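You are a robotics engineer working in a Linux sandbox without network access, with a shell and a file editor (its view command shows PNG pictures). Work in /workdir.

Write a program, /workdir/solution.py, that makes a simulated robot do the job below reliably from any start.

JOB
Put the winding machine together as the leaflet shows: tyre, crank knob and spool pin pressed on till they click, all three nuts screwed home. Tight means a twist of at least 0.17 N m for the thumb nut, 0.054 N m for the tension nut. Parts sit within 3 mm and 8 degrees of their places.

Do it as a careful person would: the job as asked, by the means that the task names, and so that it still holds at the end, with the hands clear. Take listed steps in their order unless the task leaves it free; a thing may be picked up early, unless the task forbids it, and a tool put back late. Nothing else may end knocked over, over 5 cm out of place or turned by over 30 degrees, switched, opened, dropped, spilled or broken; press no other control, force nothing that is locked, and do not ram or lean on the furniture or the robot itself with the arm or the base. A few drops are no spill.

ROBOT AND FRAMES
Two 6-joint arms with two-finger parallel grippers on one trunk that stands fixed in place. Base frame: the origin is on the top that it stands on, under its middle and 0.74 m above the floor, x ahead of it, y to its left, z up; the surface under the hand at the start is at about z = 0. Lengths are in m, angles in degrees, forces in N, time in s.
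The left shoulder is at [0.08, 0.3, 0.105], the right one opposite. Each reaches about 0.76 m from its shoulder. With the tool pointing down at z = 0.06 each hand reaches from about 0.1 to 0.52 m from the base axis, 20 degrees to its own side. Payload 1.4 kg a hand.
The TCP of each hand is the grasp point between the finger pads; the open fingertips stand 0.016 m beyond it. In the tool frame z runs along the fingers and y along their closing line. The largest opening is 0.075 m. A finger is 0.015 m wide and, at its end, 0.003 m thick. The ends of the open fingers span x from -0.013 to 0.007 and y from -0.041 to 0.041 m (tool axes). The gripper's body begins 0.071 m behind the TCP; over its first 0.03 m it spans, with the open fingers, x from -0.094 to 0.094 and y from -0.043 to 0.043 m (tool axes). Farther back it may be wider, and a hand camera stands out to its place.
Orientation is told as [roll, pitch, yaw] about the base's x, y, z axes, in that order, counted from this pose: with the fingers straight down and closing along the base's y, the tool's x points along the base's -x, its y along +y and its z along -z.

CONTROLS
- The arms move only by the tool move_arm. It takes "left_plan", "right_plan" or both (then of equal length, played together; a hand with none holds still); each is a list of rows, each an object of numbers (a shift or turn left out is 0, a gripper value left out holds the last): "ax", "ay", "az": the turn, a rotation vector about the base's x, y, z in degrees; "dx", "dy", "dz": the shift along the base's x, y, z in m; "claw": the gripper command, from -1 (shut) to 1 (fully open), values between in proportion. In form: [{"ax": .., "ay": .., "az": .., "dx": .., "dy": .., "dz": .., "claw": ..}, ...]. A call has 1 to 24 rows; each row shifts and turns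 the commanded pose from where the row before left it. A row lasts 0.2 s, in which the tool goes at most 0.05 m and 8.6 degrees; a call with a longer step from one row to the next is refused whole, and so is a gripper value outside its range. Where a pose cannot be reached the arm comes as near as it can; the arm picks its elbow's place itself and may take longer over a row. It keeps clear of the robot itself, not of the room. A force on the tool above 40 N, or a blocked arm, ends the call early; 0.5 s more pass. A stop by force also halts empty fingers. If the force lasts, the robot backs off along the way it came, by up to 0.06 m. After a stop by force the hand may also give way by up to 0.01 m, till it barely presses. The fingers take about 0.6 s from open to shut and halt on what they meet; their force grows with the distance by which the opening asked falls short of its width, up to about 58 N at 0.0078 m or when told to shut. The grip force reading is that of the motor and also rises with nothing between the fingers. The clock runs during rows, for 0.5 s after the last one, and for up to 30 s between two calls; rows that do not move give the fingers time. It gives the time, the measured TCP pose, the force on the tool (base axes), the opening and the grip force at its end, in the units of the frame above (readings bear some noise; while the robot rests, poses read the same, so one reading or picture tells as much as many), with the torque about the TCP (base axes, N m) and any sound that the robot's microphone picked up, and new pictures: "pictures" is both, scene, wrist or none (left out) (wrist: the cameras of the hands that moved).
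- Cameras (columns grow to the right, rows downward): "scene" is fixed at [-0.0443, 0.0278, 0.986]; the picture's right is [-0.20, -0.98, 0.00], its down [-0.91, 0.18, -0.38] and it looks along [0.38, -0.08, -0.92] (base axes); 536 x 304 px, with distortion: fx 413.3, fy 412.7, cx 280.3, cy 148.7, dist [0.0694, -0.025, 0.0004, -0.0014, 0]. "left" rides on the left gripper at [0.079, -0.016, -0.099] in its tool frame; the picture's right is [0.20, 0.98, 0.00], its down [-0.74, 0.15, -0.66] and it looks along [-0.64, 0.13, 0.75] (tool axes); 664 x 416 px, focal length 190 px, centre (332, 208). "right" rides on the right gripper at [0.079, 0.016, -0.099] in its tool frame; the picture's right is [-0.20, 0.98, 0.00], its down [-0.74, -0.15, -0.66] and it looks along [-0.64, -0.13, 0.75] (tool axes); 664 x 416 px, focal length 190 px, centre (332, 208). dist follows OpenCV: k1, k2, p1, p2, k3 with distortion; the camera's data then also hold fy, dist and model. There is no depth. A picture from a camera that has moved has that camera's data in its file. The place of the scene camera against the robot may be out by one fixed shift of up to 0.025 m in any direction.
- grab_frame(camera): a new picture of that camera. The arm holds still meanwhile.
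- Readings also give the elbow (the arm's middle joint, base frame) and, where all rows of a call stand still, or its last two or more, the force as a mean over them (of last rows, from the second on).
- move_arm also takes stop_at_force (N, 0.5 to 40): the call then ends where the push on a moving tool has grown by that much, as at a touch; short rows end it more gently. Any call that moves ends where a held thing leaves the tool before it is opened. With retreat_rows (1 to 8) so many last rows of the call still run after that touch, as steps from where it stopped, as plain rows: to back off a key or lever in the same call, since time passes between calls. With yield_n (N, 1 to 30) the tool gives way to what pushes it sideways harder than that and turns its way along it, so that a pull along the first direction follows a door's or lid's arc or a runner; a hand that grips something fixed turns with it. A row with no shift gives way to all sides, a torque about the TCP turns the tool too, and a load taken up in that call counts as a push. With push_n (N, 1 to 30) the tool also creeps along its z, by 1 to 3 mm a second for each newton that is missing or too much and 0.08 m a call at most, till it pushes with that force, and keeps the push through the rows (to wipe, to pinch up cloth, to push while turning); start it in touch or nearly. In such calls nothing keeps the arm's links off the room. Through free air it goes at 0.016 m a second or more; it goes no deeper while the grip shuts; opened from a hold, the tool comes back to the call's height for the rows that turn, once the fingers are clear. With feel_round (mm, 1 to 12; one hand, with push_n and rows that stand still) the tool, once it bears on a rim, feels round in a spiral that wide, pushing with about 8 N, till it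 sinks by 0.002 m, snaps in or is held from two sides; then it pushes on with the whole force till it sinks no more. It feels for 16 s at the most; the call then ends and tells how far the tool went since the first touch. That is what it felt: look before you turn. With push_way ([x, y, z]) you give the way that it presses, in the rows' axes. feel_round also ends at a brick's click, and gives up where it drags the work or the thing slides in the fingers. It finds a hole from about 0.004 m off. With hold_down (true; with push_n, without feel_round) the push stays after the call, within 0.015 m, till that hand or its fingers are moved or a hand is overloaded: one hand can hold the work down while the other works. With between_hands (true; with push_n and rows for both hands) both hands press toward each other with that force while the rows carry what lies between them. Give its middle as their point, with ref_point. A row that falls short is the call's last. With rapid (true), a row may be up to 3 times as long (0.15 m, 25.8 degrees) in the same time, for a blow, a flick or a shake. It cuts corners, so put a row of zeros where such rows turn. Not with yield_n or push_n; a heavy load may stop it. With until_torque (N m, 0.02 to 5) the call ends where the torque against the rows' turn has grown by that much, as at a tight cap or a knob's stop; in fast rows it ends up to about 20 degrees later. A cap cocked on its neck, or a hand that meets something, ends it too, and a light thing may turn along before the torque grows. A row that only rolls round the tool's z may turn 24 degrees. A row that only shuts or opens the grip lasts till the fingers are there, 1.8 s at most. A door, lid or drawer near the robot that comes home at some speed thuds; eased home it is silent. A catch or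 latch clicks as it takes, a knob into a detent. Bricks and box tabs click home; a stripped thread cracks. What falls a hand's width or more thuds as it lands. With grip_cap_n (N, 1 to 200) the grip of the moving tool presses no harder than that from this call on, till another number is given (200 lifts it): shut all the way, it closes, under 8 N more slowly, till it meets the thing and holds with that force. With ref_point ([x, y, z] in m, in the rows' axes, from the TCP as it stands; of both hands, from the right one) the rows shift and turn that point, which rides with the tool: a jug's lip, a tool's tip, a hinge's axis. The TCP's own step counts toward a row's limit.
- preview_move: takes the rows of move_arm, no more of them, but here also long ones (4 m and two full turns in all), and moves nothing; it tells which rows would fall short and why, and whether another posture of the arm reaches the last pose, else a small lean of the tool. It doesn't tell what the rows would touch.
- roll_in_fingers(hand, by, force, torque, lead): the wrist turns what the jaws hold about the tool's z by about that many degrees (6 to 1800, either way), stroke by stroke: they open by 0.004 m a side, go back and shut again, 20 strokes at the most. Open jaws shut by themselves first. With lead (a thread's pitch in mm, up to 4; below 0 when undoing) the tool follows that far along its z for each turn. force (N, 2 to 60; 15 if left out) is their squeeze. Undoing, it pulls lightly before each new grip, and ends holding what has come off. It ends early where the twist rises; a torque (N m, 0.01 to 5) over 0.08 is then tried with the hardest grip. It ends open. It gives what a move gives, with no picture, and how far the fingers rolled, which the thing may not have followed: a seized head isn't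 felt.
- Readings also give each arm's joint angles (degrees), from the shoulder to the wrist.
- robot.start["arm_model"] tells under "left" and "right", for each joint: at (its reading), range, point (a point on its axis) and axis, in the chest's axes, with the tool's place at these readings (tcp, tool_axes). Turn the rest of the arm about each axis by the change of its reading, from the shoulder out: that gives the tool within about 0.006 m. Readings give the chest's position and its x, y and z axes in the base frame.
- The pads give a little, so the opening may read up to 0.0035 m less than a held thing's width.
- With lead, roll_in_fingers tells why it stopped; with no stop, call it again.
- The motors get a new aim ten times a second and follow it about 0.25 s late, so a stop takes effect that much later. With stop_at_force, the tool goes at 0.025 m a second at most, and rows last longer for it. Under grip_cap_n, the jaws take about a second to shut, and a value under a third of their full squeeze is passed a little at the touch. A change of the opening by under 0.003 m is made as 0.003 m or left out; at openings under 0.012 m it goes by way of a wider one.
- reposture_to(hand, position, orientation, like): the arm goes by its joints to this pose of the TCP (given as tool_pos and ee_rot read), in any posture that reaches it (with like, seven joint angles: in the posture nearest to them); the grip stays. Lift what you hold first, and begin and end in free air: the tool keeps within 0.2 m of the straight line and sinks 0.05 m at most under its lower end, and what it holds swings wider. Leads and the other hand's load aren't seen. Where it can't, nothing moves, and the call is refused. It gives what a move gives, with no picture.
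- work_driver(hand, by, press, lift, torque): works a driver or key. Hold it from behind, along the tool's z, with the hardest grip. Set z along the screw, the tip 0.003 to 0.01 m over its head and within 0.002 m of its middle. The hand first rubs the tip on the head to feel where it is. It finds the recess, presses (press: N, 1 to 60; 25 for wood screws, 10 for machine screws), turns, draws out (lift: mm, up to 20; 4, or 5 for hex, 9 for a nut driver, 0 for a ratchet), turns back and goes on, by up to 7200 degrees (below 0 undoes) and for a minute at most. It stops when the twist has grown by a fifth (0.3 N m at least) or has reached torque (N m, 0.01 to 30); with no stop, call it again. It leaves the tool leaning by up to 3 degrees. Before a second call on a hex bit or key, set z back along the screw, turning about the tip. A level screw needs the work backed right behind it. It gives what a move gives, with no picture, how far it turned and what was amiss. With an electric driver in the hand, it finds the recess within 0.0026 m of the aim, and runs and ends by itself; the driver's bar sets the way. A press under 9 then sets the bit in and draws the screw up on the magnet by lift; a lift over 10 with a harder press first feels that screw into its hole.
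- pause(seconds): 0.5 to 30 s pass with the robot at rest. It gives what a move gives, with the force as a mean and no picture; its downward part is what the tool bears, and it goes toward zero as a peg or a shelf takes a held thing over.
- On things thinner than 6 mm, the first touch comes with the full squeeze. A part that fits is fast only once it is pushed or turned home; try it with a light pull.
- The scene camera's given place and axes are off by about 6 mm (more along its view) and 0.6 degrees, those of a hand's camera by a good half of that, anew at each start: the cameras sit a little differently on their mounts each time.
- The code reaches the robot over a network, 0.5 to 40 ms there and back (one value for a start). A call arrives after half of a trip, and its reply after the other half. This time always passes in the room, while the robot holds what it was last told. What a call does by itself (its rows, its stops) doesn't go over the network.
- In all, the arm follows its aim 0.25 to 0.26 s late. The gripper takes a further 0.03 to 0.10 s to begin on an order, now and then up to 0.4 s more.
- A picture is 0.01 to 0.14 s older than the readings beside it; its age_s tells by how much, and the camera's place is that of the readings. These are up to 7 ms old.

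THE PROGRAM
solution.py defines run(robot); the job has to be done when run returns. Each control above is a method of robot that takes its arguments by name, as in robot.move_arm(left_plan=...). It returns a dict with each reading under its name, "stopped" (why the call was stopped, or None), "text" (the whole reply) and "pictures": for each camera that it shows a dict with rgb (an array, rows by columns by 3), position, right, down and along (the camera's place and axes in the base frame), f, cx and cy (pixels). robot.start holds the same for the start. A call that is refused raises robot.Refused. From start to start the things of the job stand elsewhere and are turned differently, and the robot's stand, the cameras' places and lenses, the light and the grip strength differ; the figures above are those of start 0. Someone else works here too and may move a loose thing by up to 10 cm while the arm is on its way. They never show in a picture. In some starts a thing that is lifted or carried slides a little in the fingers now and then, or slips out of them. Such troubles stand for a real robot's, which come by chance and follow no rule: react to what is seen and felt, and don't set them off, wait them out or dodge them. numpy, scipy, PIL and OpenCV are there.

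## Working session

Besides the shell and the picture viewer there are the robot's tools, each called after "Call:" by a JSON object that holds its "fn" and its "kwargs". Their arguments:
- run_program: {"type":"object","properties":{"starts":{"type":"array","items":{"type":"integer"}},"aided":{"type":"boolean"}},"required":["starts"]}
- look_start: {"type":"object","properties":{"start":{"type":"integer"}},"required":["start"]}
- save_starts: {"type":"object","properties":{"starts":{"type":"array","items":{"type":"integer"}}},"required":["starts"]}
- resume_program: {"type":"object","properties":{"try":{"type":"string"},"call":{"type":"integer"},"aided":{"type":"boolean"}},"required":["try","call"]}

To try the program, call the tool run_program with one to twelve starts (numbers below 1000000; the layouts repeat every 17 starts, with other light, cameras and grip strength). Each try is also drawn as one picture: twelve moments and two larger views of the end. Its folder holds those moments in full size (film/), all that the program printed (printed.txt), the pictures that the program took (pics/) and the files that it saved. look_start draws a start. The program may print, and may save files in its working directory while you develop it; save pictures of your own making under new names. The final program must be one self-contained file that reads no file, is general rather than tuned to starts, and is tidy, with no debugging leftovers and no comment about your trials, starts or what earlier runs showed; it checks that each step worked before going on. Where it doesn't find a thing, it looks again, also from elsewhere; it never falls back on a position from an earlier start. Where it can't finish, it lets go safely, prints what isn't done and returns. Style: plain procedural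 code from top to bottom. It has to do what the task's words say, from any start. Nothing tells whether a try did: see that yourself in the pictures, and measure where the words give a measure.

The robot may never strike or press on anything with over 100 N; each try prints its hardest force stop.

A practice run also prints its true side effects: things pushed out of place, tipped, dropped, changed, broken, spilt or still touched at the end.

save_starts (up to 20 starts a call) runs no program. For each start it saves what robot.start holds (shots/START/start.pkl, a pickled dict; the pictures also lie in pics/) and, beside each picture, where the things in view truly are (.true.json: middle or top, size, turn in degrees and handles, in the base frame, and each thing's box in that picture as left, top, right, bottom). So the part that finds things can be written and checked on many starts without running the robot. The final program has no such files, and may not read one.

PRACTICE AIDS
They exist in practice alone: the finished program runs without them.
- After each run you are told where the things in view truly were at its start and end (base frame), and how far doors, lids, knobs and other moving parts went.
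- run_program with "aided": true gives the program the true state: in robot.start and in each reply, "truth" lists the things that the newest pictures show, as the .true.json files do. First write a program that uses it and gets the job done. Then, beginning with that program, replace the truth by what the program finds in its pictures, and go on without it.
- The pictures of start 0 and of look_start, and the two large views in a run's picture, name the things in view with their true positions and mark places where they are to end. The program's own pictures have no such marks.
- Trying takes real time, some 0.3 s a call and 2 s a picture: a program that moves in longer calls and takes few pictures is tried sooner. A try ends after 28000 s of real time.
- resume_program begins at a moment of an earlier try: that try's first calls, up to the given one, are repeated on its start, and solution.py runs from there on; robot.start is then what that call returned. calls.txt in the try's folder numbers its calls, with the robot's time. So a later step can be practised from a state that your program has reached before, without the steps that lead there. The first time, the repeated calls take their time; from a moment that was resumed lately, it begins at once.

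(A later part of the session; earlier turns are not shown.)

Call:
{"fn": "run_program", "kwargs": {"starts": [7,4,8,13,12,5,16,1,3,6,9,14], "aided": true}}

```text
start 7: the program ran to its end; ended at 373 s after 332 calls; force stops 0; side effects: none; picture: runs/024_start7/film.png
truly, at the start (base frame, m): winding machine base middle [0.292, -0.023, 0.027], turned -177.0 degrees; winder spindle middle [0.305, 0.144, 0.029], turned 110.0 degrees; drive wheel middle [0.378, -0.229, 0.029], turned -108.0 degrees; spacer middle [0.302, -0.244, 0.016], turned -40.0 degrees; spacer middle [0.256, -0.3, 0.016], turned 84.0 degrees; bearing bar middle [0.45, -0.282, 0.017], turned -97.0 degrees; crank arm middle [0.366, -0.359, 0.016], turned 167.0 degrees; steel bobbin middle [0.185, 0.244, 0.006], turned -53.0 degrees; tension disc middle [0.352, 0.259, 0.016], turned -90.0 degrees; tension disc middle [0.352, 0.197, 0.016], turned -90.0 degrees; winder spool middle [0.435, 0.132, 0.028], turned -180.0 degrees; rubber tyre middle [0.157, 0.17, 0.005], turned 138.0 degrees; thumb nut middle [0.235, -0.249, 0.007], turned -141.0 degrees; thumb nut middle [0.252, -0.352, 0.013], turned 11.0 degrees; crank knob middle [0.255, 0.188, 0.014], turned -121.0 degrees; tension nut middle [0.397, 0.174, 0.013], turned 65.0 degrees
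truly, at the end (base frame, m): winding machine base middle [0.25, -0.01, 0.027], turned -177.0 degrees; winder spindle middle [0.305, 0.144, 0.029], turned 110.0 degrees; drive wheel middle [0.224, 0.011, 0.037], turned -85.0 degrees; bearing bar middle [0.245, 0.012, 0.038], turned -178.0 degrees; crank arm middle [0.211, 0.01, 0.059], turned -175.0 degrees; steel bobbin middle [0.185, 0.244, 0.006], turned -53.0 degrees; tension disc middle [0.352, 0.259, 0.016], turned -90.0 degrees; tension disc middle [0.352, 0.197, 0.016], turned -90.0 degrees; winder spool middle [0.435, 0.132, 0.028], turned -180.0 degrees; rubber tyre middle [0.157, 0.17, 0.005], turned 138.0 degrees; thumb nut middle [0.235, -0.249, 0.007], turned -141.0 degrees; thumb nut middle [0.252, -0.352, 0.013], turned 11.0 degrees; crank knob middle [0.194, 0.009, 0.071], turned -58.0 degrees; tension nut middle [0.397, 0.174, 0.013], turned 65.0 degrees; spool pin middle [0.452, 0.202, 0.013], turned -57.0 degrees; yellow t-shirt middle [0.341, 0.507, 0.032], its own corners (two of the hem, then the upper outer ends) [[0.337, 0.586, 0.001], [0.345, 0.514, 0.001], [0.243, 0.458, 0.001], [0.418, 0.562, 0.001]], the middle of its top edge [0.318, 0.423, 0.005], 20% lying open

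start 4: the program ran to its end; ended at 577 s after 583 calls; force stops 0; side effects: none; picture: runs/024_start4/film.png
truly, at the start (base frame, m): winding machine base middle [0.366, 0.12, 0.027], turned -176.0 degrees; winder spindle middle [0.304, 0.426, 0.029], turned -67.0 degrees; drive wheel middle [0.352, -0.09, 0.029], turned -90.0 degrees; spacer middle [0.215, -0.146, 0.01], turned 45.0 degrees; spacer middle [0.285, -0.095, 0.016], turned -141.0 degrees; bearing bar middle [0.432, -0.145, 0.017], turned -90.0 degrees; crank arm middle [0.24, -0.227, 0.016], turned 94.0 degrees; steel bobbin middle [0.186, 0.39, 0.006], turned 91.0 degrees; tension disc middle [0.354, 0.405, 0.016], turned -92.0 degrees; tension disc middle [0.352, 0.343, 0.016], turned -92.0 degrees; winder spool middle [0.247, 0.267, 0.028], turned 96.0 degrees; rubber tyre middle [0.296, 0.29, 0.011], turned 7.0 degrees; thumb nut middle [0.328, -0.169, 0.013], turned -98.0 degrees; thumb nut middle [0.311, -0.228, 0.013], turned -123.0 degrees; crank knob middle [0.296, 0.331, 0.014], turned -148.0 degrees; tension nut middle [0.453, 0.301, 0.013], turned -129.0 degrees
truly, at the end (base frame, m): winding machine base middle [0.216, 0.039, 0.027], turned -164.0 degrees; winder spindle middle [0.304, 0.426, 0.029], turned -67.0 degrees; drive wheel middle [0.185, 0.053, 0.037], turned -69.0 degrees; bearing bar middle [0.205, 0.058, 0.038], turned -164.0 degrees; crank arm middle [0.173, 0.048, 0.059], turned -159.0 degrees; steel bobbin middle [0.186, 0.39, 0.006], turned 91.0 degrees; tension disc middle [0.354, 0.405, 0.016], turned -92.0 degrees; tension disc middle [0.352, 0.343, 0.016], turned -92.0 degrees; winder spool middle [0.247, 0.267, 0.028],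 turned 96.0 degrees; rubber tyre middle [0.296, 0.29, 0.011], turned 7.0 degrees; thumb nut middle [0.328, -0.169, 0.013], turned -98.0 degrees; thumb nut middle [0.311, -0.228, 0.013], turned -123.0 degrees; crank knob middle [0.285, 0.358, 0.014], turned 163.0 degrees; tension nut middle [0.453, 0.301, 0.013], turned -129.0 degrees; spool pin middle [0.394, 0.31, 0.013], turned 85.0 degrees; spindle tray middle [0.352, 0.343, 0.009], turned -92.0 degrees

start 8: the program ran to its end; ended at 336 s after 321 calls; force stops 0; side effects: none; picture: runs/024_start8/film.png
truly, at the start (base frame, m): winding machine base middle [0.291, 0.011, 0.027], turned -124.0 degrees; winder spindle middle [0.277, 0.334, 0.029], turned -25.0 degrees; drive wheel middle [0.322, -0.196, 0.029], turned -87.0 degrees; spacer middle [0.252, -0.325, 0.016], turned -175.0 degrees; spacer middle [0.219, -0.253, 0.016], turned -96.0 degrees; bearing bar middle [0.405, -0.247, 0.017], turned -87.0 degrees; crank arm middle [0.242, -0.197, 0.016], turned -87.0 degrees; steel bobbin middle [0.26, 0.273, 0.012], turned 96.0 degrees; tension disc middle [0.347, 0.312, 0.016], turned -90.0 degrees; tension disc middle [0.347, 0.25, 0.016], turned -90.0 degrees; winder spool middle [0.433, 0.249, 0.028], turned -134.0 degrees; rubber tyre middle [0.245, 0.212, 0.011], turned -176.0 degrees; thumb nut middle [0.256, -0.274, 0.013], turned -87.0 degrees; thumb nut middle [0.352, -0.314, 0.013], turned -169.0 degrees; crank knob middle [0.173, 0.21, 0.008], turned -160.0 degrees; tension nut middle [0.377, 0.196, 0.013], turned 171.0 degrees
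truly, at the end (base frame, m): winding machine base middle [0.202, 0.024, 0.027], turned -75.0 degrees; winder spindle middle [0.277, 0.334, 0.029], turned -25.0 degrees; drive wheel middle [0.188, -0.006, 0.037], turned -69.0 degrees; bearing bar middle [0.183, 0.015, 0.038], turned -75.0 degrees; crank arm middle [0.193, -0.018, 0.059], turned -69.0 degrees; steel bobbin middle [0.26, 0.273, 0.012], turned 96.0 degrees; tension disc middle [0.347, 0.312, 0.016], turned -90.0 degrees; tension disc middle [0.347, 0.25, 0.016], turned -90.0 degrees; winder spool middle [0.433, 0.249, 0.028], turned -134.0 degrees; rubber tyre middle [0.245, 0.212, 0.011], turned -176.0 degrees; thumb nut middle [0.256, -0.274, 0.013], turned -87.0 degrees; thumb nut middle [0.352, -0.314, 0.013], turned -169.0 degrees; crank knob middle [0.198, -0.034, 0.071], turned -167.0 degrees; tension nut middle [0.377, 0.196, 0.013], turned 171.0 degrees; spool pin middle [0.379, 0.257, 0.013], turned 173.0 degrees; spindle tray middle [0.347, 0.25, 0.009], turned -90.0 degrees

start 13: the program ran to its end; ended at 501 s after 517 calls; force stops 0; side effects: none; picture: runs/024_start13/film.png
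truly, at the start (base frame, m): winding machine base middle [0.342, -0.028, 0.027], turned 160.0 degrees; winder spindle middle [0.357, 0.144, 0.029], turned -175.0 degrees; drive wheel middle [0.356, -0.218, 0.029], turned -88.0 degrees; spacer middle [0.336, -0.287, 0.016], turned -178.0 degrees; spacer middle [0.251, -0.37, 0.016], turned -155.0 degrees; bearing bar middle [0.438, -0.27, 0.017], turned -88.0 degrees; steel bobbin middle [0.159, 0.285, 0.006], turned -44.0 degrees; tension disc middle [0.353, 0.276, 0.016], turned -92.0 degrees; tension disc middle [0.35, 0.214, 0.016], turned -92.0 degrees; winder spool middle [0.45, 0.289, 0.028], turned -174.0 degrees; rubber tyre middle [0.31, 0.161, 0.011], turned -119.0 degrees; thumb nut middle [0.289, -0.296, 0.013], turned -88.0 degrees; thumb nut middle [0.352, -0.325, 0.013], turned 140.0 degrees; crank knob middle [0.22, 0.23, 0.008], turned 163.0 degrees; tension nut middle [0.449, 0.218, 0.013], turned 136.0 degrees; spool pin middle [0.397, 0.261, 0.013], turned -48.0 degrees
truly, at the end (base frame, m): winding machine base middle [0.238, 0.01, 0.027], turned 172.0 degrees; winder spindle middle [0.36, 0.143, 0.029], turned -175.0 degrees; drive wheel middle [0.215, 0.036, 0.037], turned -12.0 degrees; bearing bar middle [0.236, 0.033, 0.038], turned 172.0 degrees; crank arm middle [0.203, 0.038, 0.059], turned 171.0 degrees; steel bobbin middle [0.159, 0.285, 0.006], turned -44.0 degrees; tension disc middle [0.355, 0.275, 0.016], turned -92.0 degrees; tension disc middle [0.352, 0.213, 0.016], turned -92.0 degrees; winder spool middle [0.453, 0.288, 0.028], turned -174.0 degrees; rubber tyre middle [0.313, 0.161, 0.011], turned -119.0 degrees; thumb nut middle [0.289, -0.296, 0.013], turned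 -88.0 degrees; thumb nut middle [0.352, -0.325, 0.013], turned 140.0 degrees; crank knob middle [0.291, 0.258, 0.014], turned 81.0 degrees; tension nut middle [0.452, 0.217, 0.013], turned 136.0 degrees; spool pin middle [0.398, 0.259, 0.013], turned -104.0 degrees; yellow t-shirt middle [0.341, 0.507, 0.032], its own corners (two of the hem, then the upper outer ends) [[0.337, 0.586, 0.001], [0.345, 0.514, 0.001], [0.243, 0.458, 0.001], [0.418, 0.562, 0.001]], the middle of its top edge [0.318, 0.423, 0.005], 20% lying open

start 12: the program ran to its end; ended at 383 s after 356 calls; force stops 0; side effects: none; picture: runs/024_start12/film.png
truly, at the start (base frame, m): winding machine base middle [0.298, 0.096, 0.027], turned -95.0 degrees; winder spindle middle [0.247, 0.302, 0.029], turned -146.0 degrees; drive wheel middle [0.352, -0.09, 0.029], turned -90.0 degrees; spacer middle [0.32, -0.209, 0.016], turned 144.0 degrees; spacer middle [0.377, -0.269, 0.01], turned -80.0 degrees; bearing bar middle [0.432, -0.145, 0.017], turned -90.0 degrees; crank arm middle [0.367, -0.205, 0.016], turned 112.0 degrees; steel bobbin middle [0.262, 0.371, 0.012], turned -19.0 degrees; tension disc middle [0.347, 0.412, 0.016], turned -90.0 degrees; tension disc middle [0.347, 0.35, 0.016], turned -90.0 degrees; winder spool middle [0.431, 0.427, 0.028], turned 46.0 degrees; rubber tyre middle [0.295, 0.298, 0.011], turned -100.0 degrees; thumb nut middle [0.248, -0.169, 0.013], turned 24.0 degrees; thumb nut middle [0.315, -0.159, 0.013], turned -4.0 degrees; crank knob middle [0.166, 0.352, 0.008], turned 17.0 degrees; tension nut middle [0.479, 0.29, 0.01], turned 103.0 degrees
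truly, at the end (base frame, m): winding machine base middle [0.167, 0.077, 0.027], turned -63.0 degrees; winder spindle middle [0.247, 0.302, 0.029], turned -146.0 degrees; drive wheel middle [0.158, 0.044, 0.037], turned -59.0 degrees; bearing bar middle [0.149, 0.063, 0.038], turned -63.0 degrees; crank arm middle [0.165, 0.033, 0.059], turned -59.0 degrees; steel bobbin middle [0.262, 0.371, 0.012], turned -19.0 degrees; tension disc middle [0.347, 0.412, 0.016], turned -90.0 degrees; tension disc middle [0.347, 0.35, 0.016], turned -90.0 degrees; winder spool middle [0.431, 0.427, 0.028], turned 46.0 degrees; rubber tyre middle [0.295, 0.298, 0.011], turned -100.0 degrees; thumb nut middle [0.248, -0.169, 0.013], turned 24.0 degrees; thumb nut middle [0.315, -0.159, 0.013], turned -4.0 degrees; crank knob middle [0.174, 0.018, 0.071], turned -23.0 degrees; tension nut middle [0.479, 0.29, 0.01], turned 103.0 degrees; spool pin middle [0.384, 0.37, 0.013], turned -53.0 degrees; spindle tray middle [0.347, 0.35, 0.009], turned -90.0 degrees

start 5: the program ran to its end; ended at 533 s after 427 calls; force stops 0; side effects: none; picture: runs/024_start5/film.png
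truly, at the start (base frame, m): winding machine base middle [0.289, -0.004, 0.027], turned 1.0 degrees; winder spindle middle [0.267, 0.238, 0.029], turned 157.0 degrees; drive wheel middle [0.344, -0.18, 0.029], turned -87.0 degrees; spacer middle [0.339, -0.293, 0.016], turned 83.0 degrees; spacer middle [0.262, -0.321, 0.016], turned 92.0 degrees; bearing bar middle [0.427, -0.23, 0.017], turned -87.0 degrees; crank arm middle [0.264, -0.182, 0.016], turned -87.0 degrees; steel bobbin middle [0.309, 0.251, 0.012], turned -163.0 degrees; tension disc middle [0.347, 0.312, 0.016], turned -90.0 degrees; tension disc middle [0.347, 0.25, 0.016], turned -90.0 degrees; winder spool middle [0.403, 0.311, 0.028], turned 162.0 degrees; rubber tyre middle [0.14, 0.257, 0.005], turned -83.0 degrees; thumb nut middle [0.279, -0.259, 0.013], turned -87.0 degrees; thumb nut middle [0.313, -0.331, 0.013], turned -6.0 degrees; crank knob middle [0.264, 0.312, 0.014], turned 144.0 degrees; tension nut middle [0.437, 0.198, 0.013], turned -73.0 degrees
truly, at the end (base frame, m): winding machine base middle [0.253, 0.039, 0.027], turned -17.0 degrees; winder spindle middle [0.231, -0.06, 0.007], turned -43.0 degrees; drive wheel middle [0.344, -0.18, 0.029], turned -87.0 degrees; bearing bar middle [0.252, 0.016, 0.038], turned -17.0 degrees; crank arm middle [0.264, -0.182, 0.016], turned -87.0 degrees; steel bobbin middle [0.309, 0.251, 0.012], turned -163.0 degrees; tension disc middle [0.347, 0.312, 0.016], turned -90.0 degrees; tension disc middle [0.347, 0.25, 0.016], turned -90.0 degrees; winder spool middle [0.403, 0.311, 0.028], turned 162.0 degrees; rubber tyre middle [0.14, 0.257, 0.005], turned -83.0 degrees; thumb nut middle [0.178, 0.04, 0.049], turned -80.0 degrees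; thumb nut middle [0.325, -0.006, 0.049], turned 26.0 degrees; crank knob middle [0.263, 0.311, 0.014], turned -134.0 degrees; tension nut middle [0.437, 0.198, 0.013], turned -73.0 degrees; spool pin middle [0.408, 0.247, 0.013], turned -19.0 degrees; spindle tray middle [0.347, 0.25, 0.009], turned -90.0 degrees

start 16: the program did not end by itself; ended at 922 s after 831 calls; force stops 5, the hardest at 42 N; side effects: none; picture: runs/024_start16/film.png
truly, at the start (base frame, m): winding machine base middle [0.299, -0.01, 0.027], turned 5.0 degrees; winder spindle middle [0.162, 0.244, 0.023], turned 96.0 degrees; drive wheel middle [0.352, -0.19, 0.029], turned -90.0 degrees; spacer middle [0.219, -0.348, 0.01], turned -67.0 degrees; spacer middle [0.473, -0.369, 0.01], turned -9.0 degrees; bearing bar middle [0.432, -0.245, 0.017], turned -90.0 degrees; crank arm middle [0.386, -0.332, 0.016], turned -111.0 degrees; steel bobbin middle [0.277, 0.324, 0.012], turned -85.0 degrees; tension disc middle [0.352, 0.33, 0.016], turned -85.0 degrees; tension disc middle [0.357, 0.268, 0.016], turned -85.0 degrees; winder spool middle [0.43, 0.337, 0.028], turned -85.0 degrees; rubber tyre middle [0.154, 0.302, 0.005], turned -81.0 degrees; thumb nut middle [0.282, -0.265, 0.013], turned -90.0 degrees; thumb nut middle [0.261, -0.32, 0.013], turned -54.0 degrees; crank knob middle [0.264, 0.193, 0.014], turned -81.0 degrees; tension nut middle [0.458, 0.191, 0.013], turned -44.0 degrees
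truly, at the end (base frame, m): winding machine base middle [0.236, 0.049, 0.027], turned -16.0 degrees; winder spindle middle [0.29, 0.258, 0.013], turned 81.0 degrees; drive wheel middle [0.352, -0.19, 0.029], turned -90.0 degrees; bearing bar middle [0.235, 0.027, 0.038], turned -16.0 degrees; crank arm middle [0.386, -0.332, 0.016], turned -111.0 degrees; steel bobbin middle [0.277, 0.324, 0.012], turned -85.0 degrees; tension disc middle [0.352, 0.33, 0.016], turned -85.0 degrees; tension disc middle [0.357, 0.268, 0.016], turned -85.0 degrees; winder spool middle [0.43, 0.337, 0.028], turned -85.0 degrees; rubber tyre middle [0.154, 0.302, 0.005], turned -81.0 degrees; thumb nut middle [0.161, 0.048, 0.049], turned -35.0 degrees; thumb nut middle [0.309, 0.006, 0.049], turned -8.0 degrees; crank knob middle [0.264, 0.193, 0.014], turned -81.0 degrees; tension nut middle [0.458, 0.191, 0.013], turned -44.0 degrees; spool pin middle [0.412, 0.207, 0.013], turned 95.0 degrees; spindle tray middle [0.357, 0.268, 0.009], turned -85.0 degrees

start 1: the program ran to its end; ended at 906 s after 957 calls; force stops 0; side effects: none; picture: runs/024_start1/film.png
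truly, at the start (base frame, m): winding machine base middle [0.333, 0.016, 0.027], turned 153.0 degrees; winder spindle middle [0.136, 0.261, 0.023], turned -90.0 degrees; drive wheel middle [0.332, -0.206, 0.029], turned -79.0 degrees; spacer middle [0.241, -0.274, 0.016], turned 22.0 degrees; spacer middle [0.318, -0.301, 0.016], turned 65.0 degrees; bearing bar middle [0.421, -0.245, 0.017], turned -79.0 degrees; crank arm middle [0.249, -0.229, 0.016], turned 6.0 degrees; steel bobbin middle [0.26, 0.316, 0.012], turned 114.0 degrees; tension disc middle [0.364, 0.32, 0.016], turned -92.0 degrees; tension disc middle [0.361, 0.258, 0.016], turned -92.0 degrees; winder spool middle [0.41, 0.327, 0.028], turned 173.0 degrees; rubber tyre middle [0.349, 0.212, 0.011], turned 35.0 degrees; thumb nut middle [0.472, -0.257, 0.009], turned 28.0 degrees; thumb nut middle [0.37, -0.281, 0.013], turned -160.0 degrees; crank knob middle [0.323, 0.293, 0.014], turned 63.0 degrees; tension nut middle [0.456, 0.246, 0.013], turned 136.0 degrees
truly, at the end (base frame, m): winding machine base middle [0.243, -0.002, 0.027], turned 172.0 degrees; winder spindle middle [0.297, 0.107, 0.023], turned -62.0 degrees; drive wheel middle [0.332, -0.206, 0.029], turned -79.0 degrees; spacer middle [0.241, -0.274, 0.016], turned 22.0 degrees; spacer middle [0.318, -0.301, 0.016], turned 65.0 degrees; bearing bar middle [0.421, -0.245, 0.017], turned -79.0 degrees; crank arm middle [0.249, -0.229, 0.016], turned 6.0 degrees; steel bobbin middle [0.311, 0.22, 0.012], turned 88.0 degrees; tension disc middle [0.364, 0.32, 0.016], turned -92.0 degrees; tension disc middle [0.361, 0.258, 0.016], turned -92.0 degrees; winder spool middle [0.41, 0.327, 0.028], turned 173.0 degrees; rubber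 tyre middle [0.27, 0.017, 0.019], turned -26.0 degrees; thumb nut middle [0.472, -0.257, 0.009], turned 28.0 degrees; thumb nut middle [0.37, -0.281, 0.013], turned -160.0 degrees; crank knob middle [0.323, 0.293, 0.014], turned 63.0 degrees; tension nut middle [0.456, 0.246, 0.013], turned 136.0 degrees

start 3: the program ran to its end; ended at 421 s after 358 calls; force stops 0; side effects: none; picture: runs/024_start3/film.png
truly, at the start (base frame, m): winding machine base middle [0.349, 0.076, 0.027], turned -6.0 degrees; winder spindle middle [0.153, 0.263, 0.023], turned -143.0 degrees; drive wheel middle [0.352, -0.135, 0.029], turned -90.0 degrees; spacer middle [0.301, -0.288, 0.016], turned 123.0 degrees; spacer middle [0.362, -0.224, 0.016], turned -111.0 degrees; bearing bar middle [0.432, -0.19, 0.017], turned -90.0 degrees; crank arm middle [0.272, -0.133, 0.016], turned -90.0 degrees; tension disc middle [0.347, 0.362, 0.016], turned -90.0 degrees; tension disc middle [0.347, 0.3, 0.016], turned -90.0 degrees; winder spool middle [0.426, 0.378, 0.028], turned 22.0 degrees; rubber tyre middle [0.301, 0.383, 0.011], turned -152.0 degrees; thumb nut middle [0.247, -0.286, 0.013], turned -27.0 degrees; thumb nut middle [0.214, -0.129, 0.007], turned 123.0 degrees; crank knob middle [0.278, 0.321, 0.014], turned 158.0 degrees; tension nut middle [0.448, 0.261, 0.013], turned -179.0 degrees; spool pin middle [0.322, 0.232, 0.013], turned -26.0 degrees
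truly, at the end (base frame, m): winding machine base middle [0.247, 0.038, 0.027], turned -22.0 degrees; winder spindle middle [0.215, 0.028, 0.037], turned 170.0 degrees; drive wheel middle [0.352, -0.135, 0.029], turned -90.0 degrees; bearing bar middle [0.243, 0.017, 0.038], turned -22.0 degrees; crank arm middle [0.272, -0.133, 0.016], turned -90.0 degrees; steel bobbin middle [0.193, 0.352, 0.006], turned -100.0 degrees; tension disc middle [0.347, 0.362, 0.016], turned -90.0 degrees; tension disc middle [0.347, 0.3, 0.016], turned -90.0 degrees; winder spool middle [0.426, 0.378, 0.028], turned 22.0 degrees; thumb nut middle [0.247, -0.286, 0.013], turned -27.0 degrees; thumb nut middle [0.172, 0.045, 0.049], turned -27.0 degrees; crank knob middle [0.278, 0.321, 0.014], turned 158.0 degrees; tension nut middle [0.448, 0.261, 0.013], turned -179.0 degrees; spool pin middle [0.321, 0.232, 0.013], turned -26.0 degrees; spindle tray middle [0.347, 0.3, 0.009], turned -90.0 degrees; wheel tray middle [0.348, -0.19, 0.007], turned -90.0 degrees

start 6: the program ran to its end; ended at 428 s after 397 calls; force stops 0; side effects: none; picture: runs/024_start6/film.png
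truly, at the start (base frame, m): winding machine base middle [0.389, 0.024, 0.027], turned 16.0 degrees; winder spindle middle [0.365, 0.186, 0.029], turned -88.0 degrees; drive wheel middle [0.321, -0.214, 0.029], turned -85.0 degrees; spacer middle [0.233, -0.201, 0.016], turned -23.0 degrees; spacer middle [0.364, -0.123, 0.01], turned -156.0 degrees; bearing bar middle [0.406, -0.263, 0.017], turned -85.0 degrees; crank arm middle [0.35, -0.334, 0.016], turned 30.0 degrees; steel bobbin middle [0.275, 0.24, 0.012], turned 71.0 degrees; tension disc middle [0.361, 0.31, 0.016], turned -88.0 degrees; tension disc middle [0.363, 0.248, 0.016], turned -88.0 degrees; winder spool middle [0.439, 0.313, 0.028], turned -88.0 degrees; rubber tyre middle [0.151, 0.247, 0.005], turned -173.0 degrees; thumb nut middle [0.474, -0.283, 0.007], turned -81.0 degrees; thumb nut middle [0.255, -0.331, 0.013], turned -50.0 degrees; crank knob middle [0.163, 0.32, 0.008], turned -168.0 degrees; tension nut middle [0.271, 0.172, 0.013], turned 61.0 degrees
truly, at the end (base frame, m): winding machine base middle [0.204, 0.001, 0.027], turned -81.0 degrees; winder spindle middle [0.178, 0.023, 0.037], turned -142.0 degrees; drive wheel middle [0.186, -0.028, 0.037], turned 8.0 degrees; spacer middle [0.233, -0.201, 0.016], turned -23.0 degrees; spacer middle [0.364, -0.123, 0.01], turned -156.0 degrees; bearing bar middle [0.406, -0.263, 0.017], turned -85.0 degrees; crank arm middle [0.163, 0.023, 0.029], turned 121.0 degrees; steel bobbin middle [0.28, 0.228, 0.012], turned 73.0 degrees; tension disc middle [0.362, 0.31, 0.016], turned -88.0 degrees; tension disc middle [0.364, 0.248, 0.016], turned -88.0 degrees; winder spool middle [0.44, 0.312, 0.028], turned -88.0 degrees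; rubber tyre middle [0.114, 0.287, 0.005], turned -176.0 degrees; thumb nut middle [0.474, -0.283, 0.007], turned -81.0 degrees; thumb nut middle [0.255, -0.331, 0.013], turned -50.0 degrees; crank knob middle [0.199, -0.061, 0.034], turned -178.0 degrees; tension nut middle [0.272, 0.171, 0.013], turned 61.0 degrees

start 9: the program ran to its end; ended at 322 s after 299 calls; force stops 0; side effects: none; picture: runs/024_start9/film.png
truly, at the start (base frame, m): winding machine base middle [0.299, 0.013, 0.027], turned 150.0 degrees; winder spindle middle [0.361, 0.185, 0.029], turned -87.0 degrees; drive wheel middle [0.337, -0.168, 0.029], turned 55.0 degrees; spacer middle [0.322, -0.259, 0.016], turned -5.0 degrees; spacer middle [0.386, -0.278, 0.016], turned 104.0 degrees; bearing bar middle [0.432, -0.231, 0.017], turned -86.0 degrees; crank arm middle [0.248, -0.209, 0.016], turned -58.0 degrees; steel bobbin middle [0.139, 0.244, 0.006], turned -136.0 degrees; tension disc middle [0.355, 0.309, 0.016], turned -87.0 degrees; tension disc middle [0.358, 0.247, 0.016], turned -87.0 degrees; winder spool middle [0.454, 0.324, 0.028], turned 118.0 degrees; rubber tyre middle [0.136, 0.199, 0.005], turned 87.0 degrees; thumb nut middle [0.284, -0.262, 0.013], turned -86.0 degrees; thumb nut middle [0.294, -0.309, 0.013], turned -33.0 degrees; crank knob middle [0.172, 0.31, 0.008], turned 136.0 degrees; tension nut middle [0.266, 0.159, 0.013], turned 24.0 degrees
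truly, at the end (base frame, m): winding machine base middle [0.264, 0.005, 0.027], turned 159.0 degrees; winder spindle middle [0.296, 0.016, 0.037], turned -124.0 degrees; drive wheel middle [0.337, -0.168, 0.029], turned 55.0 degrees; spacer middle [0.322, -0.259, 0.016], turned -5.0 degrees; spacer middle [0.386, -0.278, 0.016], turned 104.0 degrees; bearing bar middle [0.432, -0.231, 0.017], turned -86.0 degrees; crank arm middle [0.248, -0.209, 0.016], turned -58.0 degrees; steel bobbin middle [0.295, 0.016, 0.052], turned 126.0 degrees; tension disc middle [0.355, 0.309, 0.016], turned -87.0 degrees; tension disc middle [0.358, 0.247, 0.016], turned -87.0 degrees; winder spool middle [0.197, -0.015, 0.048], turned 51.0 degrees; rubber tyre middle [0.058, 0.244, 0.005], turned 92.0 degrees; thumb nut middle [0.284, -0.262, 0.013], turned -86.0 degrees; thumb nut middle [0.294, -0.309, 0.013], turned -33.0 degrees; crank knob middle [0.172, 0.31, 0.008], turned 136.0 degrees; tension nut middle [0.271, 0.158, 0.013], turned 23.0 degrees

start 14: the program ran to its end; ended at 438 s after 390 calls; force stops 0; side effects: none; picture: runs/024_start14/film.png
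truly, at the start (base frame, m): winding machine base middle [0.239, -0.089, 0.027], turned -28.0 degrees; winder spindle middle [0.214, 0.161, 0.029], turned 30.0 degrees; drive wheel middle [0.281, -0.284, 0.029], turned -88.0 degrees; spacer middle [0.321, -0.413, 0.016], turned -154.0 degrees; bearing bar middle [0.363, -0.335, 0.017], turned -88.0 degrees; crank arm middle [0.205, -0.325, 0.016], turned -13.0 degrees; steel bobbin middle [0.302, 0.11, 0.012], turned 126.0 degrees; tension disc middle [0.297, 0.212, 0.016], turned -90.0 degrees; tension disc middle [0.297, 0.15, 0.016], turned -90.0 degrees; winder spool middle [0.375, 0.212, 0.028], turned -90.0 degrees; rubber tyre middle [0.084, 0.155, 0.005], turned 155.0 degrees; thumb nut middle [0.295, -0.368, 0.013], turned 60.0 degrees; crank knob middle [0.139, 0.119, 0.008], turned 173.0 degrees; tension nut middle [0.343, 0.088, 0.013], turned -165.0 degrees; spool pin middle [0.202, 0.081, 0.015], turned 154.0 degrees; wheel tray middle [0.278, -0.339, 0.007], turned -88.0 degrees
truly, at the end (base frame, m): winding machine base middle [0.219, -0.021, 0.027], turned 0.0 degrees; drive wheel middle [0.245, -0.042, 0.037], turned -5.0 degrees; spacer middle [0.174, -0.433, 0.016], turned 154.0 degrees; spacer middle [0.321, -0.413, 0.016], turned -154.0 degrees; bearing bar middle [0.363, -0.335, 0.017], turned -88.0 degrees; crank arm middle [0.258, -0.043, 0.059], turned -5.0 degrees; steel bobbin middle [0.194, -0.042, 0.052], turned 103.0 degrees; tension disc middle [0.297, 0.212, 0.016], turned -90.0 degrees; tension disc middle [0.297, 0.15, 0.016], turned -90.0 degrees; winder spool middle [0.375, 0.212, 0.028], turned -90.0 degrees; rubber tyre middle [0.194, -0.042, 0.021], turned 124.0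 degrees; thumb nut middle [0.295, -0.368, 0.013], turned 60.0 degrees; thumb nut middle [0.245, -0.381, 0.013], turned 52.0 degrees; crank knob middle [0.139, 0.119, 0.008], turned 173.0 degrees; tension nut middle [0.343, 0.088, 0.013], turned -165.0 degrees; spool pin middle [0.202, 0.082, 0.015], turned 88.0 degrees
```

```bash
cd /workdir; for s in 7 8 12 6; do echo == $s; awk '/===== knob/{f=1} f' runs/024_start$s/log.txt | grep -v "^  #\|^  shot\|roll tip\|base found\|^learn" | cut -c1-230 | head -40; done
```

```text
== 7
===== knob sim 266 real 267 cpu 9 rss 158
LOOK knob [(0.55, array([250.1, 189.9,  14.2]), 89), (0.55, array([250.1, 189.9,  14.2]), 89)] true [251. 189.  14.] t89
PICK knob merit 0.46 [ 0.6 -0.3 -0.1] {'cost': 3.5, 'direct': 0.0, 'lean': 90.0, 'opening': 30.6, 'hover': 23.9, 'room': 4.5, 'rise': -0.1, 'elbow': 61.8, 'previews': 1.0} yaw -26
  miss [-0.6  0.3 -0.5]
  HELD merit 0.47 found 0.62 [19.7 -0.6  8.2] axis [-57.3   0.2]
REST (array([289. , 238.2,  14.1]), np.float64(89.0), array([-0., -0., -1.]))
LOOK knob [(0.64, array([276.8, 227.2,  14.3]), 89), (0.64, array([276.8, 227.2,  14.3]), 89)] true [278. 227.  14.] t89
PICK knob merit 0.39 [ 0.1 -0.6 -0.5] {'cost': 2.6, 'direct': 0.0, 'lean': -55.0, 'opening': 30.6, 'hover': 25.7, 'room': 4.5, 'rise': -0.1, 'elbow': 85.0, 'previews': 2.0} yaw 41
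  miss [ 0.1 -0.6 -0.9]
  HELD merit 0.40 found 0.46 [-7.   0.  26.6] axis [23.2 -0.4]
REST (array([278.6, 228.9,   5.6]), np.float64(0.0), array([ 0.4, -0. , -0.9]))
LOOK knob [(0.53, array([288.4, 225.3,  20.5]), 0), (0.52, array([288.5, 225.2,  20.1]), 0)] true [290. 225.  20.] t0
PICK knob merit 0.42 [-0.5 -0.6 -0.4] {'cost': 0.0, 'direct': 1.0, 'lean': 0.0, 'opening': 30.6, 'hover': 23.9, 'room': 4.5, 'rise': 1.0, 'elbow': 77.5, 'previews': 1.0} yaw -11
  miss [-1.   0.1 -1.5]
  HELD merit 0.50 found 0.64 [-1.2 -0.5 26.9] axis [-0.6  0.1]
  HELD merit 0.52 found 0.68 [-0.9 -0.5 26.8] axis [-1.1 -0. ]
  crank merit 0.51 found 0.63 yaw 0.8 [ 54.1 -21.2  68.2] true [ 38. -22.] y1 t1 z[50, 69]
TRY knob (0, 0) start [-0.1  0.1 -0.6  0.4  0.  -0.3]
  PRESSCALL 274
  STATE 5N crank true [ 38. -22.] y4 t5 z[47, 71] knob true [ 54. -22.] y119 t2 z[58, 87] h -0.9 tooltilt 0.9
  out in tool [ 0.3 -0.9 -0. ]
  PRESS 0 15 clicks 0 miss [-0.8  0.6 -4.2 -1.3 -0.7 -0.1]
  STATE pressed crank true [ 39. -22.] y4 t9 z[45, 71] knob true [ 55. -22.] y119 t3 z[57, 86] h -4.1 tooltilt 2.4
  PRESS 0 30 clicks 0 miss [ -3.2   1.9 -10.9  -2.   -1.3  -0.4]
  STATE pressed crank true [ 39. -22.] y5 t13 z[43, 72] knob true [ 56. -21.] y119 t7 z[54, 84] h -10.8 tooltilt 3.3
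  STATE tilted 17 crank true [ 39. -22.] y4 t20 z[42, 75] knob true [ 59. -21.] y118 t20 z[50, 84] h -7.9 tooltilt 17.7
  PRESS 17 22 clicks 1 miss [ 2.   0.9 -4.8 -1.1 -0.8  0. ]
  STATE pressed crank true [ 39. -22.] y4 t20 z[41, 75] knob true [ 58. -21.] y118 t20 z[48, 83] h -10.8 tooltilt 18.2
  STATE back crank true [ 38. -22.] y3 t2 z[49, 70] knob true [ 53. -22.] y119 t2 z[58, 87] h -2.4 tooltilt 0.4
  pushed to -2.4 (want < 4.0 of 10.0) [-0.2 -0.6 -2.4  0.7  0.2 -0.4]
SEEN knob merit 0.47 [-0.8  0.  -2. ] true [ 55. -22.] y119 t5 z[56, 86]
END sim 373 real 392 cpu 11 rss 159
== 8
===== knob sim 229 real 239 cpu 6 rss 158
LOOK knob [(0.57, array([157.4, 215. ,   8.2]), 89), (0.57, array([157.4, 214.4,   8.4]), 89)] true [159. 215.   8.] t89
PICK knob merit 0.43 [-1.5  0.  -1. ] {'cost': 3.9, 'direct': 0.0, 'lean': -90.0, 'opening': 40.5, 'hover': 25.6, 'room': 4.5, 'rise': -0.2, 'elbow': 35.8, 'previews': 5.0} yaw 12
  miss [-1.  -0.1 -0.2]
  HELD merit 0.62 found 0.76 [  2.4 -14.2   8.6] axis [-0.  57.3]
REST (array([307.8,  99.4,   8.1]), np.float64(89.0), array([ 0.,  0., -1.]))
LOOK knob [(0.56, array([296.7, 104.5,   8.2]), 89), (0.56, array([296.7, 104.6,   8.2]), 89)] true [298. 106.   8.] t89
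PICK knob merit 0.37 [-0.3  0.5 -0.4] {'cost': 3.3, 'direct': 0.0, 'lean': -55.0, 'opening': 30.6, 'hover': 23.9, 'room': 4.4, 'rise': -0.2, 'elbow': 94.6, 'previews': 3.0} yaw -37
  miss [-0.3  0.2 -0.2]
  HELD merit 0.38 found 0.57 [-15.4   0.4  21.9] axis [46.9  0.6]
REST (array([289.5, 210.5,   6.5]), np.float64(7.999999999999981), array([ 0.7,  0. , -0.7]))
LOOK knob [(0.52, array([290.5, 207.6,  22.7]), 0), (0.51, array([291. , 207.8,  21.7]), 0)] true [294. 209.  20.] t0
PICK knob merit 0.49 [-1.1  0.7 -0.8] {'cost': 0.0, 'direct': 1.0, 'lean': 0.0, 'opening': 30.6, 'hover': 23.9, 'room': 4.5, 'rise': 3.2, 'elbow': 86.5, 'previews': 1.0} yaw -26
  miss [ 0.2  0.2 -0.2]
  HELD merit 0.49 found 0.71 [ 0.3 -0.7 28. ] axis [-0.2 -0. ]
  HELD merit 0.44 found 0.64 [ 0.4 -0.6 28.3] axis [-0.7 -0.1]
  crank merit 0.64 found 0.76 yaw 3.4 [ 53.5 -20.6  68.2] true [ 39. -21.] y4 t2 z[49, 70]
TRY knob (0, 0) start [ 0.2  0.   1.5 -0.4 -0.1 -0.1]
  PRESSCALL 254
  STATE 5N crank true [ 39. -21.] y6 t4 z[48, 70] knob true [ 54. -19.] y-91 t1 z[59, 88] h 1.0 tooltilt 1.5
  out in tool [-1. -0.  0.]
  STATE tilted 10 crank true [ 39. -20.] y5 t13 z[44, 73] knob true [ 57. -18.] y-90 t8 z[54, 85] h -1.8 tooltilt 8.4
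  PRESS 10 22 clicks 0 miss [-1.3 -0.7 -3.7 -3.6 -1.4 -0.3]
  STATE pressed crank true [ 40. -20.] y6 t18 z[41, 74] knob true [ 58. -19.] y-91 t12 z[52, 83] h -7.2 tooltilt 4.6
  PRESS 10 30 clicks 1 miss [-2.3  1.1 -8.1 -5.3 -2.2 -0.3]
  STATE pressed crank true [ 40. -20.] y6 t19 z[41, 74] knob true [ 57. -18.] y-92 t14 z[50, 81] h -11.7 tooltilt 2.7
  STATE back crank true [ 39. -20.] y6 t11 z[45, 72] knob true [ 56. -18.] y-92 t11 z[53, 84] h -3.7 tooltilt 1.7
  pushed to -3.7 (want < 4.0 of 10.0) [ 0.3 -0.6 -3.7 -0.9 -0.3 -0.1]
SEEN knob merit 0.46 [0.8 0.8 1.2] true [ 55. -19.] y-92 t5 z[57, 86]
END sim 336 real 360 cpu 9 rss 158
== 12
===== knob sim 284 real 278 cpu 12 rss 158
LOOK knob [(0.5, array([151.3, 347.9,   8.3]), 89), (0.5, array([151.3, 347.9,   8.3]), 89)] true [152. 349.   8.] t89
PICK knob merit 0.44 [-0.7  0.1 -0.6] {'cost': 4.0, 'direct': 0.0, 'lean': -90.0, 'opening': 40.5, 'hover': 26.5, 'room': 4.5, 'rise': -0.1, 'elbow': 0.2, 'previews': 1.0} yaw 29
  miss [-0.3 -0.3  1.4]
  HELD merit 0.49 found 0.59 [ -0.2 -13.6  10.3] axis [-0.2 57.3]
REST (array([329.5, 196.5,   8.1]), np.float64(89.0), array([ 0.,  0., -1.]))
LOOK knob [(0.28, array([320.4, 203.3,   8.2]), 89), (0.28, array([320.4, 203.4,   8.3]), 89)] true [320. 203.   8.] t89
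PICK knob merit 0.34 [-0.4 -0.5 -0.7] {'cost': 2.8, 'direct': 0.0, 'lean': -55.0, 'opening': 30.6, 'hover': 24.9, 'room': 4.3, 'rise': -0.1, 'elbow': 56.1, 'previews': 2.0} yaw -22
  miss [ 0.2 -0.   0. ]
  HELD merit 0.41 found 0.54 [-14.9   0.   21. ] axis [47.8  0.2]
REST (array([300.7, 163.2,   1. ]), np.float64(11.999999999999988), array([ 0.7,  0. , -0.7]))
LOOK knob [(0.33, array([304.4, 164.1,  15.8]), 0), (0.33, array([304.1, 164. ,  15.6]), 0)] true [305. 164.  14.] t0
PICK knob merit 0.27 [-0.4  0.3  0.1] {'cost': 0.0, 'direct': 1.0, 'lean': 0.0, 'opening': 30.6, 'hover': 23.9, 'room': 4.5, 'rise': 2.3, 'elbow': 105.2, 'previews': 1.0} yaw -33
  miss [0.3 0.3 0. ]
  HELD merit 0.46 found 0.58 [ 1.  -0.5 27.4] axis [ 0.3 -0.4]
  HELD merit 0.46 found 0.58 [ 1.1 -0.7 27.6] axis [-0.3 -0.4]
  crank merit 0.66 found 0.73 yaw 2.8 [ 54.3 -20.5  67. ] true [ 39. -22.] y2 t2 z[49, 70]
TRY knob (0, 0) start [-0.   0.4  1.6 -0.2  0.   0.1]
  PRESSCALL 293
  STATE 5N crank true [ 39. -22.] y4 t6 z[47, 70] knob true [ 54. -21.] y40 t0 z[58, 86] h -0.1 tooltilt 0.5
  out in tool [-1.   0.2  0. ]
  STATE tilted 14 crank true [ 40. -23.] y4 t16 z[43, 73] knob true [ 59. -21.] y41 t14 z[51, 84] h -3.0 tooltilt 14.0
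  PRESS 14 22 clicks 1 miss [-1.5  3.2 -1.4 -2.5 -1.   0. ]
  STATE pressed crank true [ 39. -22.] y4 t17 z[42, 73] knob true [ 57. -21.] y40 t12 z[50, 82] h -6.3 tooltilt 11.1
  STATE back crank true [ 38. -22.] y4 t3 z[49, 70] knob true [ 54. -21.] y40 t2 z[58, 86] h -0.4 tooltilt 1.0
  pushed to -0.4 (want < 4.0 of 10.0) [-0.3  2.  -0.4  0.3  0.7  0.1]
SEEN knob merit 0.55 [ 0.8  0.8 -0.4] true [ 56. -21.] y40 t5 z[57, 86]
END sim 383 real 381 cpu 15 rss 158
== 6
===== knob sim 300 real 283 cpu 17 rss 255
LOOK knob [(0.2, array([499.5,  37. ,   8.6]), 89), (0.19, array([498.8,  36.8,   9.7]), 76)] true [148. 322.   8.] t89
SEEK knob (70, 90) [(0.43, array([146., 322.,   8.])), (0.28, array([499., -43.,   8.])), (0.26, array([500.,  -3.,   8.])), (0.25, array([480., 371.,   8.]))] true [148. 322.   8.] t89
LOOK knob [(0.47, array([147.2, 322.2,   8.7]), 89), (0.47, array([147.3, 322.1,   8.7]), 89)] true [148. 322.   8.] t89
PICK knob merit 0.41 [-0.8 -0.7  0.3] {'cost': 6.4, 'direct': 0.0, 'lean': 60.0, 'opening': 30.6, 'hover': 25.6, 'room': 4.5, 'rise': 0.4, 'elbow': -9.8, 'previews': 6.0} yaw -81
  miss [-0.1 -0.   0.4]
  HELD merit 0.55 found 0.59 [18.5 -1.  22.8] axis [-50.    0.2]
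REST (array([313.8, 201.8,   7. ]), np.float64(11.999999999999988), array([-0.8,  0. , -0.7]))
LOOK knob [(0.53, array([316.5, 201.3,  21.6]), 0), (0.53, array([316.6, 200.7,  21.1]), 0)] true [316. 201.  20.] t0
PICK knob merit 0.37 [-0.6 -0.3 -0.4] {'cost': 0.0, 'direct': 1.0, 'lean': 0.0, 'opening': 30.6, 'hover': 23.9, 'room': 4.5, 'rise': 2.1, 'elbow': 101.6, 'previews': 1.0} yaw -22
  miss [ 0.   0.9 -0.2]
  HELD merit 0.41 found 0.57 [-0.7 -0.6 27.4] axis [ 0.2 -0.3]
  HELD merit 0.42 found 0.59 [-0.2 -0.8 27.5] axis [-0.5  0. ]
  crank merit 0.49 found 0.57 yaw -2.9 [ 53.6 -22.6  68.3] true [ 38. -22.] y-3 t1 z[49, 69]
TRY knob (0, 0) start [-0.4 -0.2  0.5 -0.   0.4 -0.2]
  PRESSCALL 331
  STATE 5N crank true [ 39. -22.] y-4 t5 z[47, 70] knob true [ 55. -24.] y-134 t1 z[58, 86] h 0.7 tooltilt 0.4
  out in tool [-1.  -0.2  0. ]
  STATE tilted 17 crank true [ 41. -23.] y-4 t22 z[40, 75] knob true [ 61. -24.] y-132 t20 z[49, 83] h -6.4 tooltilt 8.1
  PRESS 17 22 clicks 0 miss [  2.4  -5.9 -40.  -14.7  -5.   -0.4]
  STATE pressed crank true [ 45. -22.] y-27 t75 z[21, 71] knob true [ 64. -22.] y-100 t75 z[20, 51] h -46.7 tooltilt 2.9
  PRESS 17 30 clicks 0 miss [  1.4  -3.9 -44.8 -17.8  -5.9  -0.4]
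  STATE pressed crank true [ 45. -22.] y-36 t77 z[21, 72] knob true [ 64. -22.] y-96 t79 z[21, 49] h -51.5 tooltilt 3.3
  STATE back crank true [ 19. -27.] y-13 t93 z[46, 92] knob true [ 37. -24.] y-89 t84 z[72, 99] h 3.5 tooltilt 2.6
  pushed to 3.5 (want < 4.0 of 10.0) [-2.8 11.9  3.5  2.8  1.2 -0.1]
SEEN knob merit 0.10 [-0.8 -0.8 10.4] true [ 60. -15.] y-97 t89 z[22, 46]
SEEN knob merit 0.22 [-0.4 -0.8 -2. ] true [ 60. -15.] y-97 t89 z[22, 46]
no seat_again
SEEN knob merit 0.25 [0.8 0.4 7.6] true [ 60. -15.] y-97 t89 z[22, 46]
no seat_again
SEEN knob merit 0.23 [ 0.4  0.4 10.8] true [ 60. -15.] y-97 t89 z[22, 46]
FAILED [('knob', (54.0, -22), 58.6, 68.6, 4)]
END sim 428 real 417 cpu 28 rss 255
```

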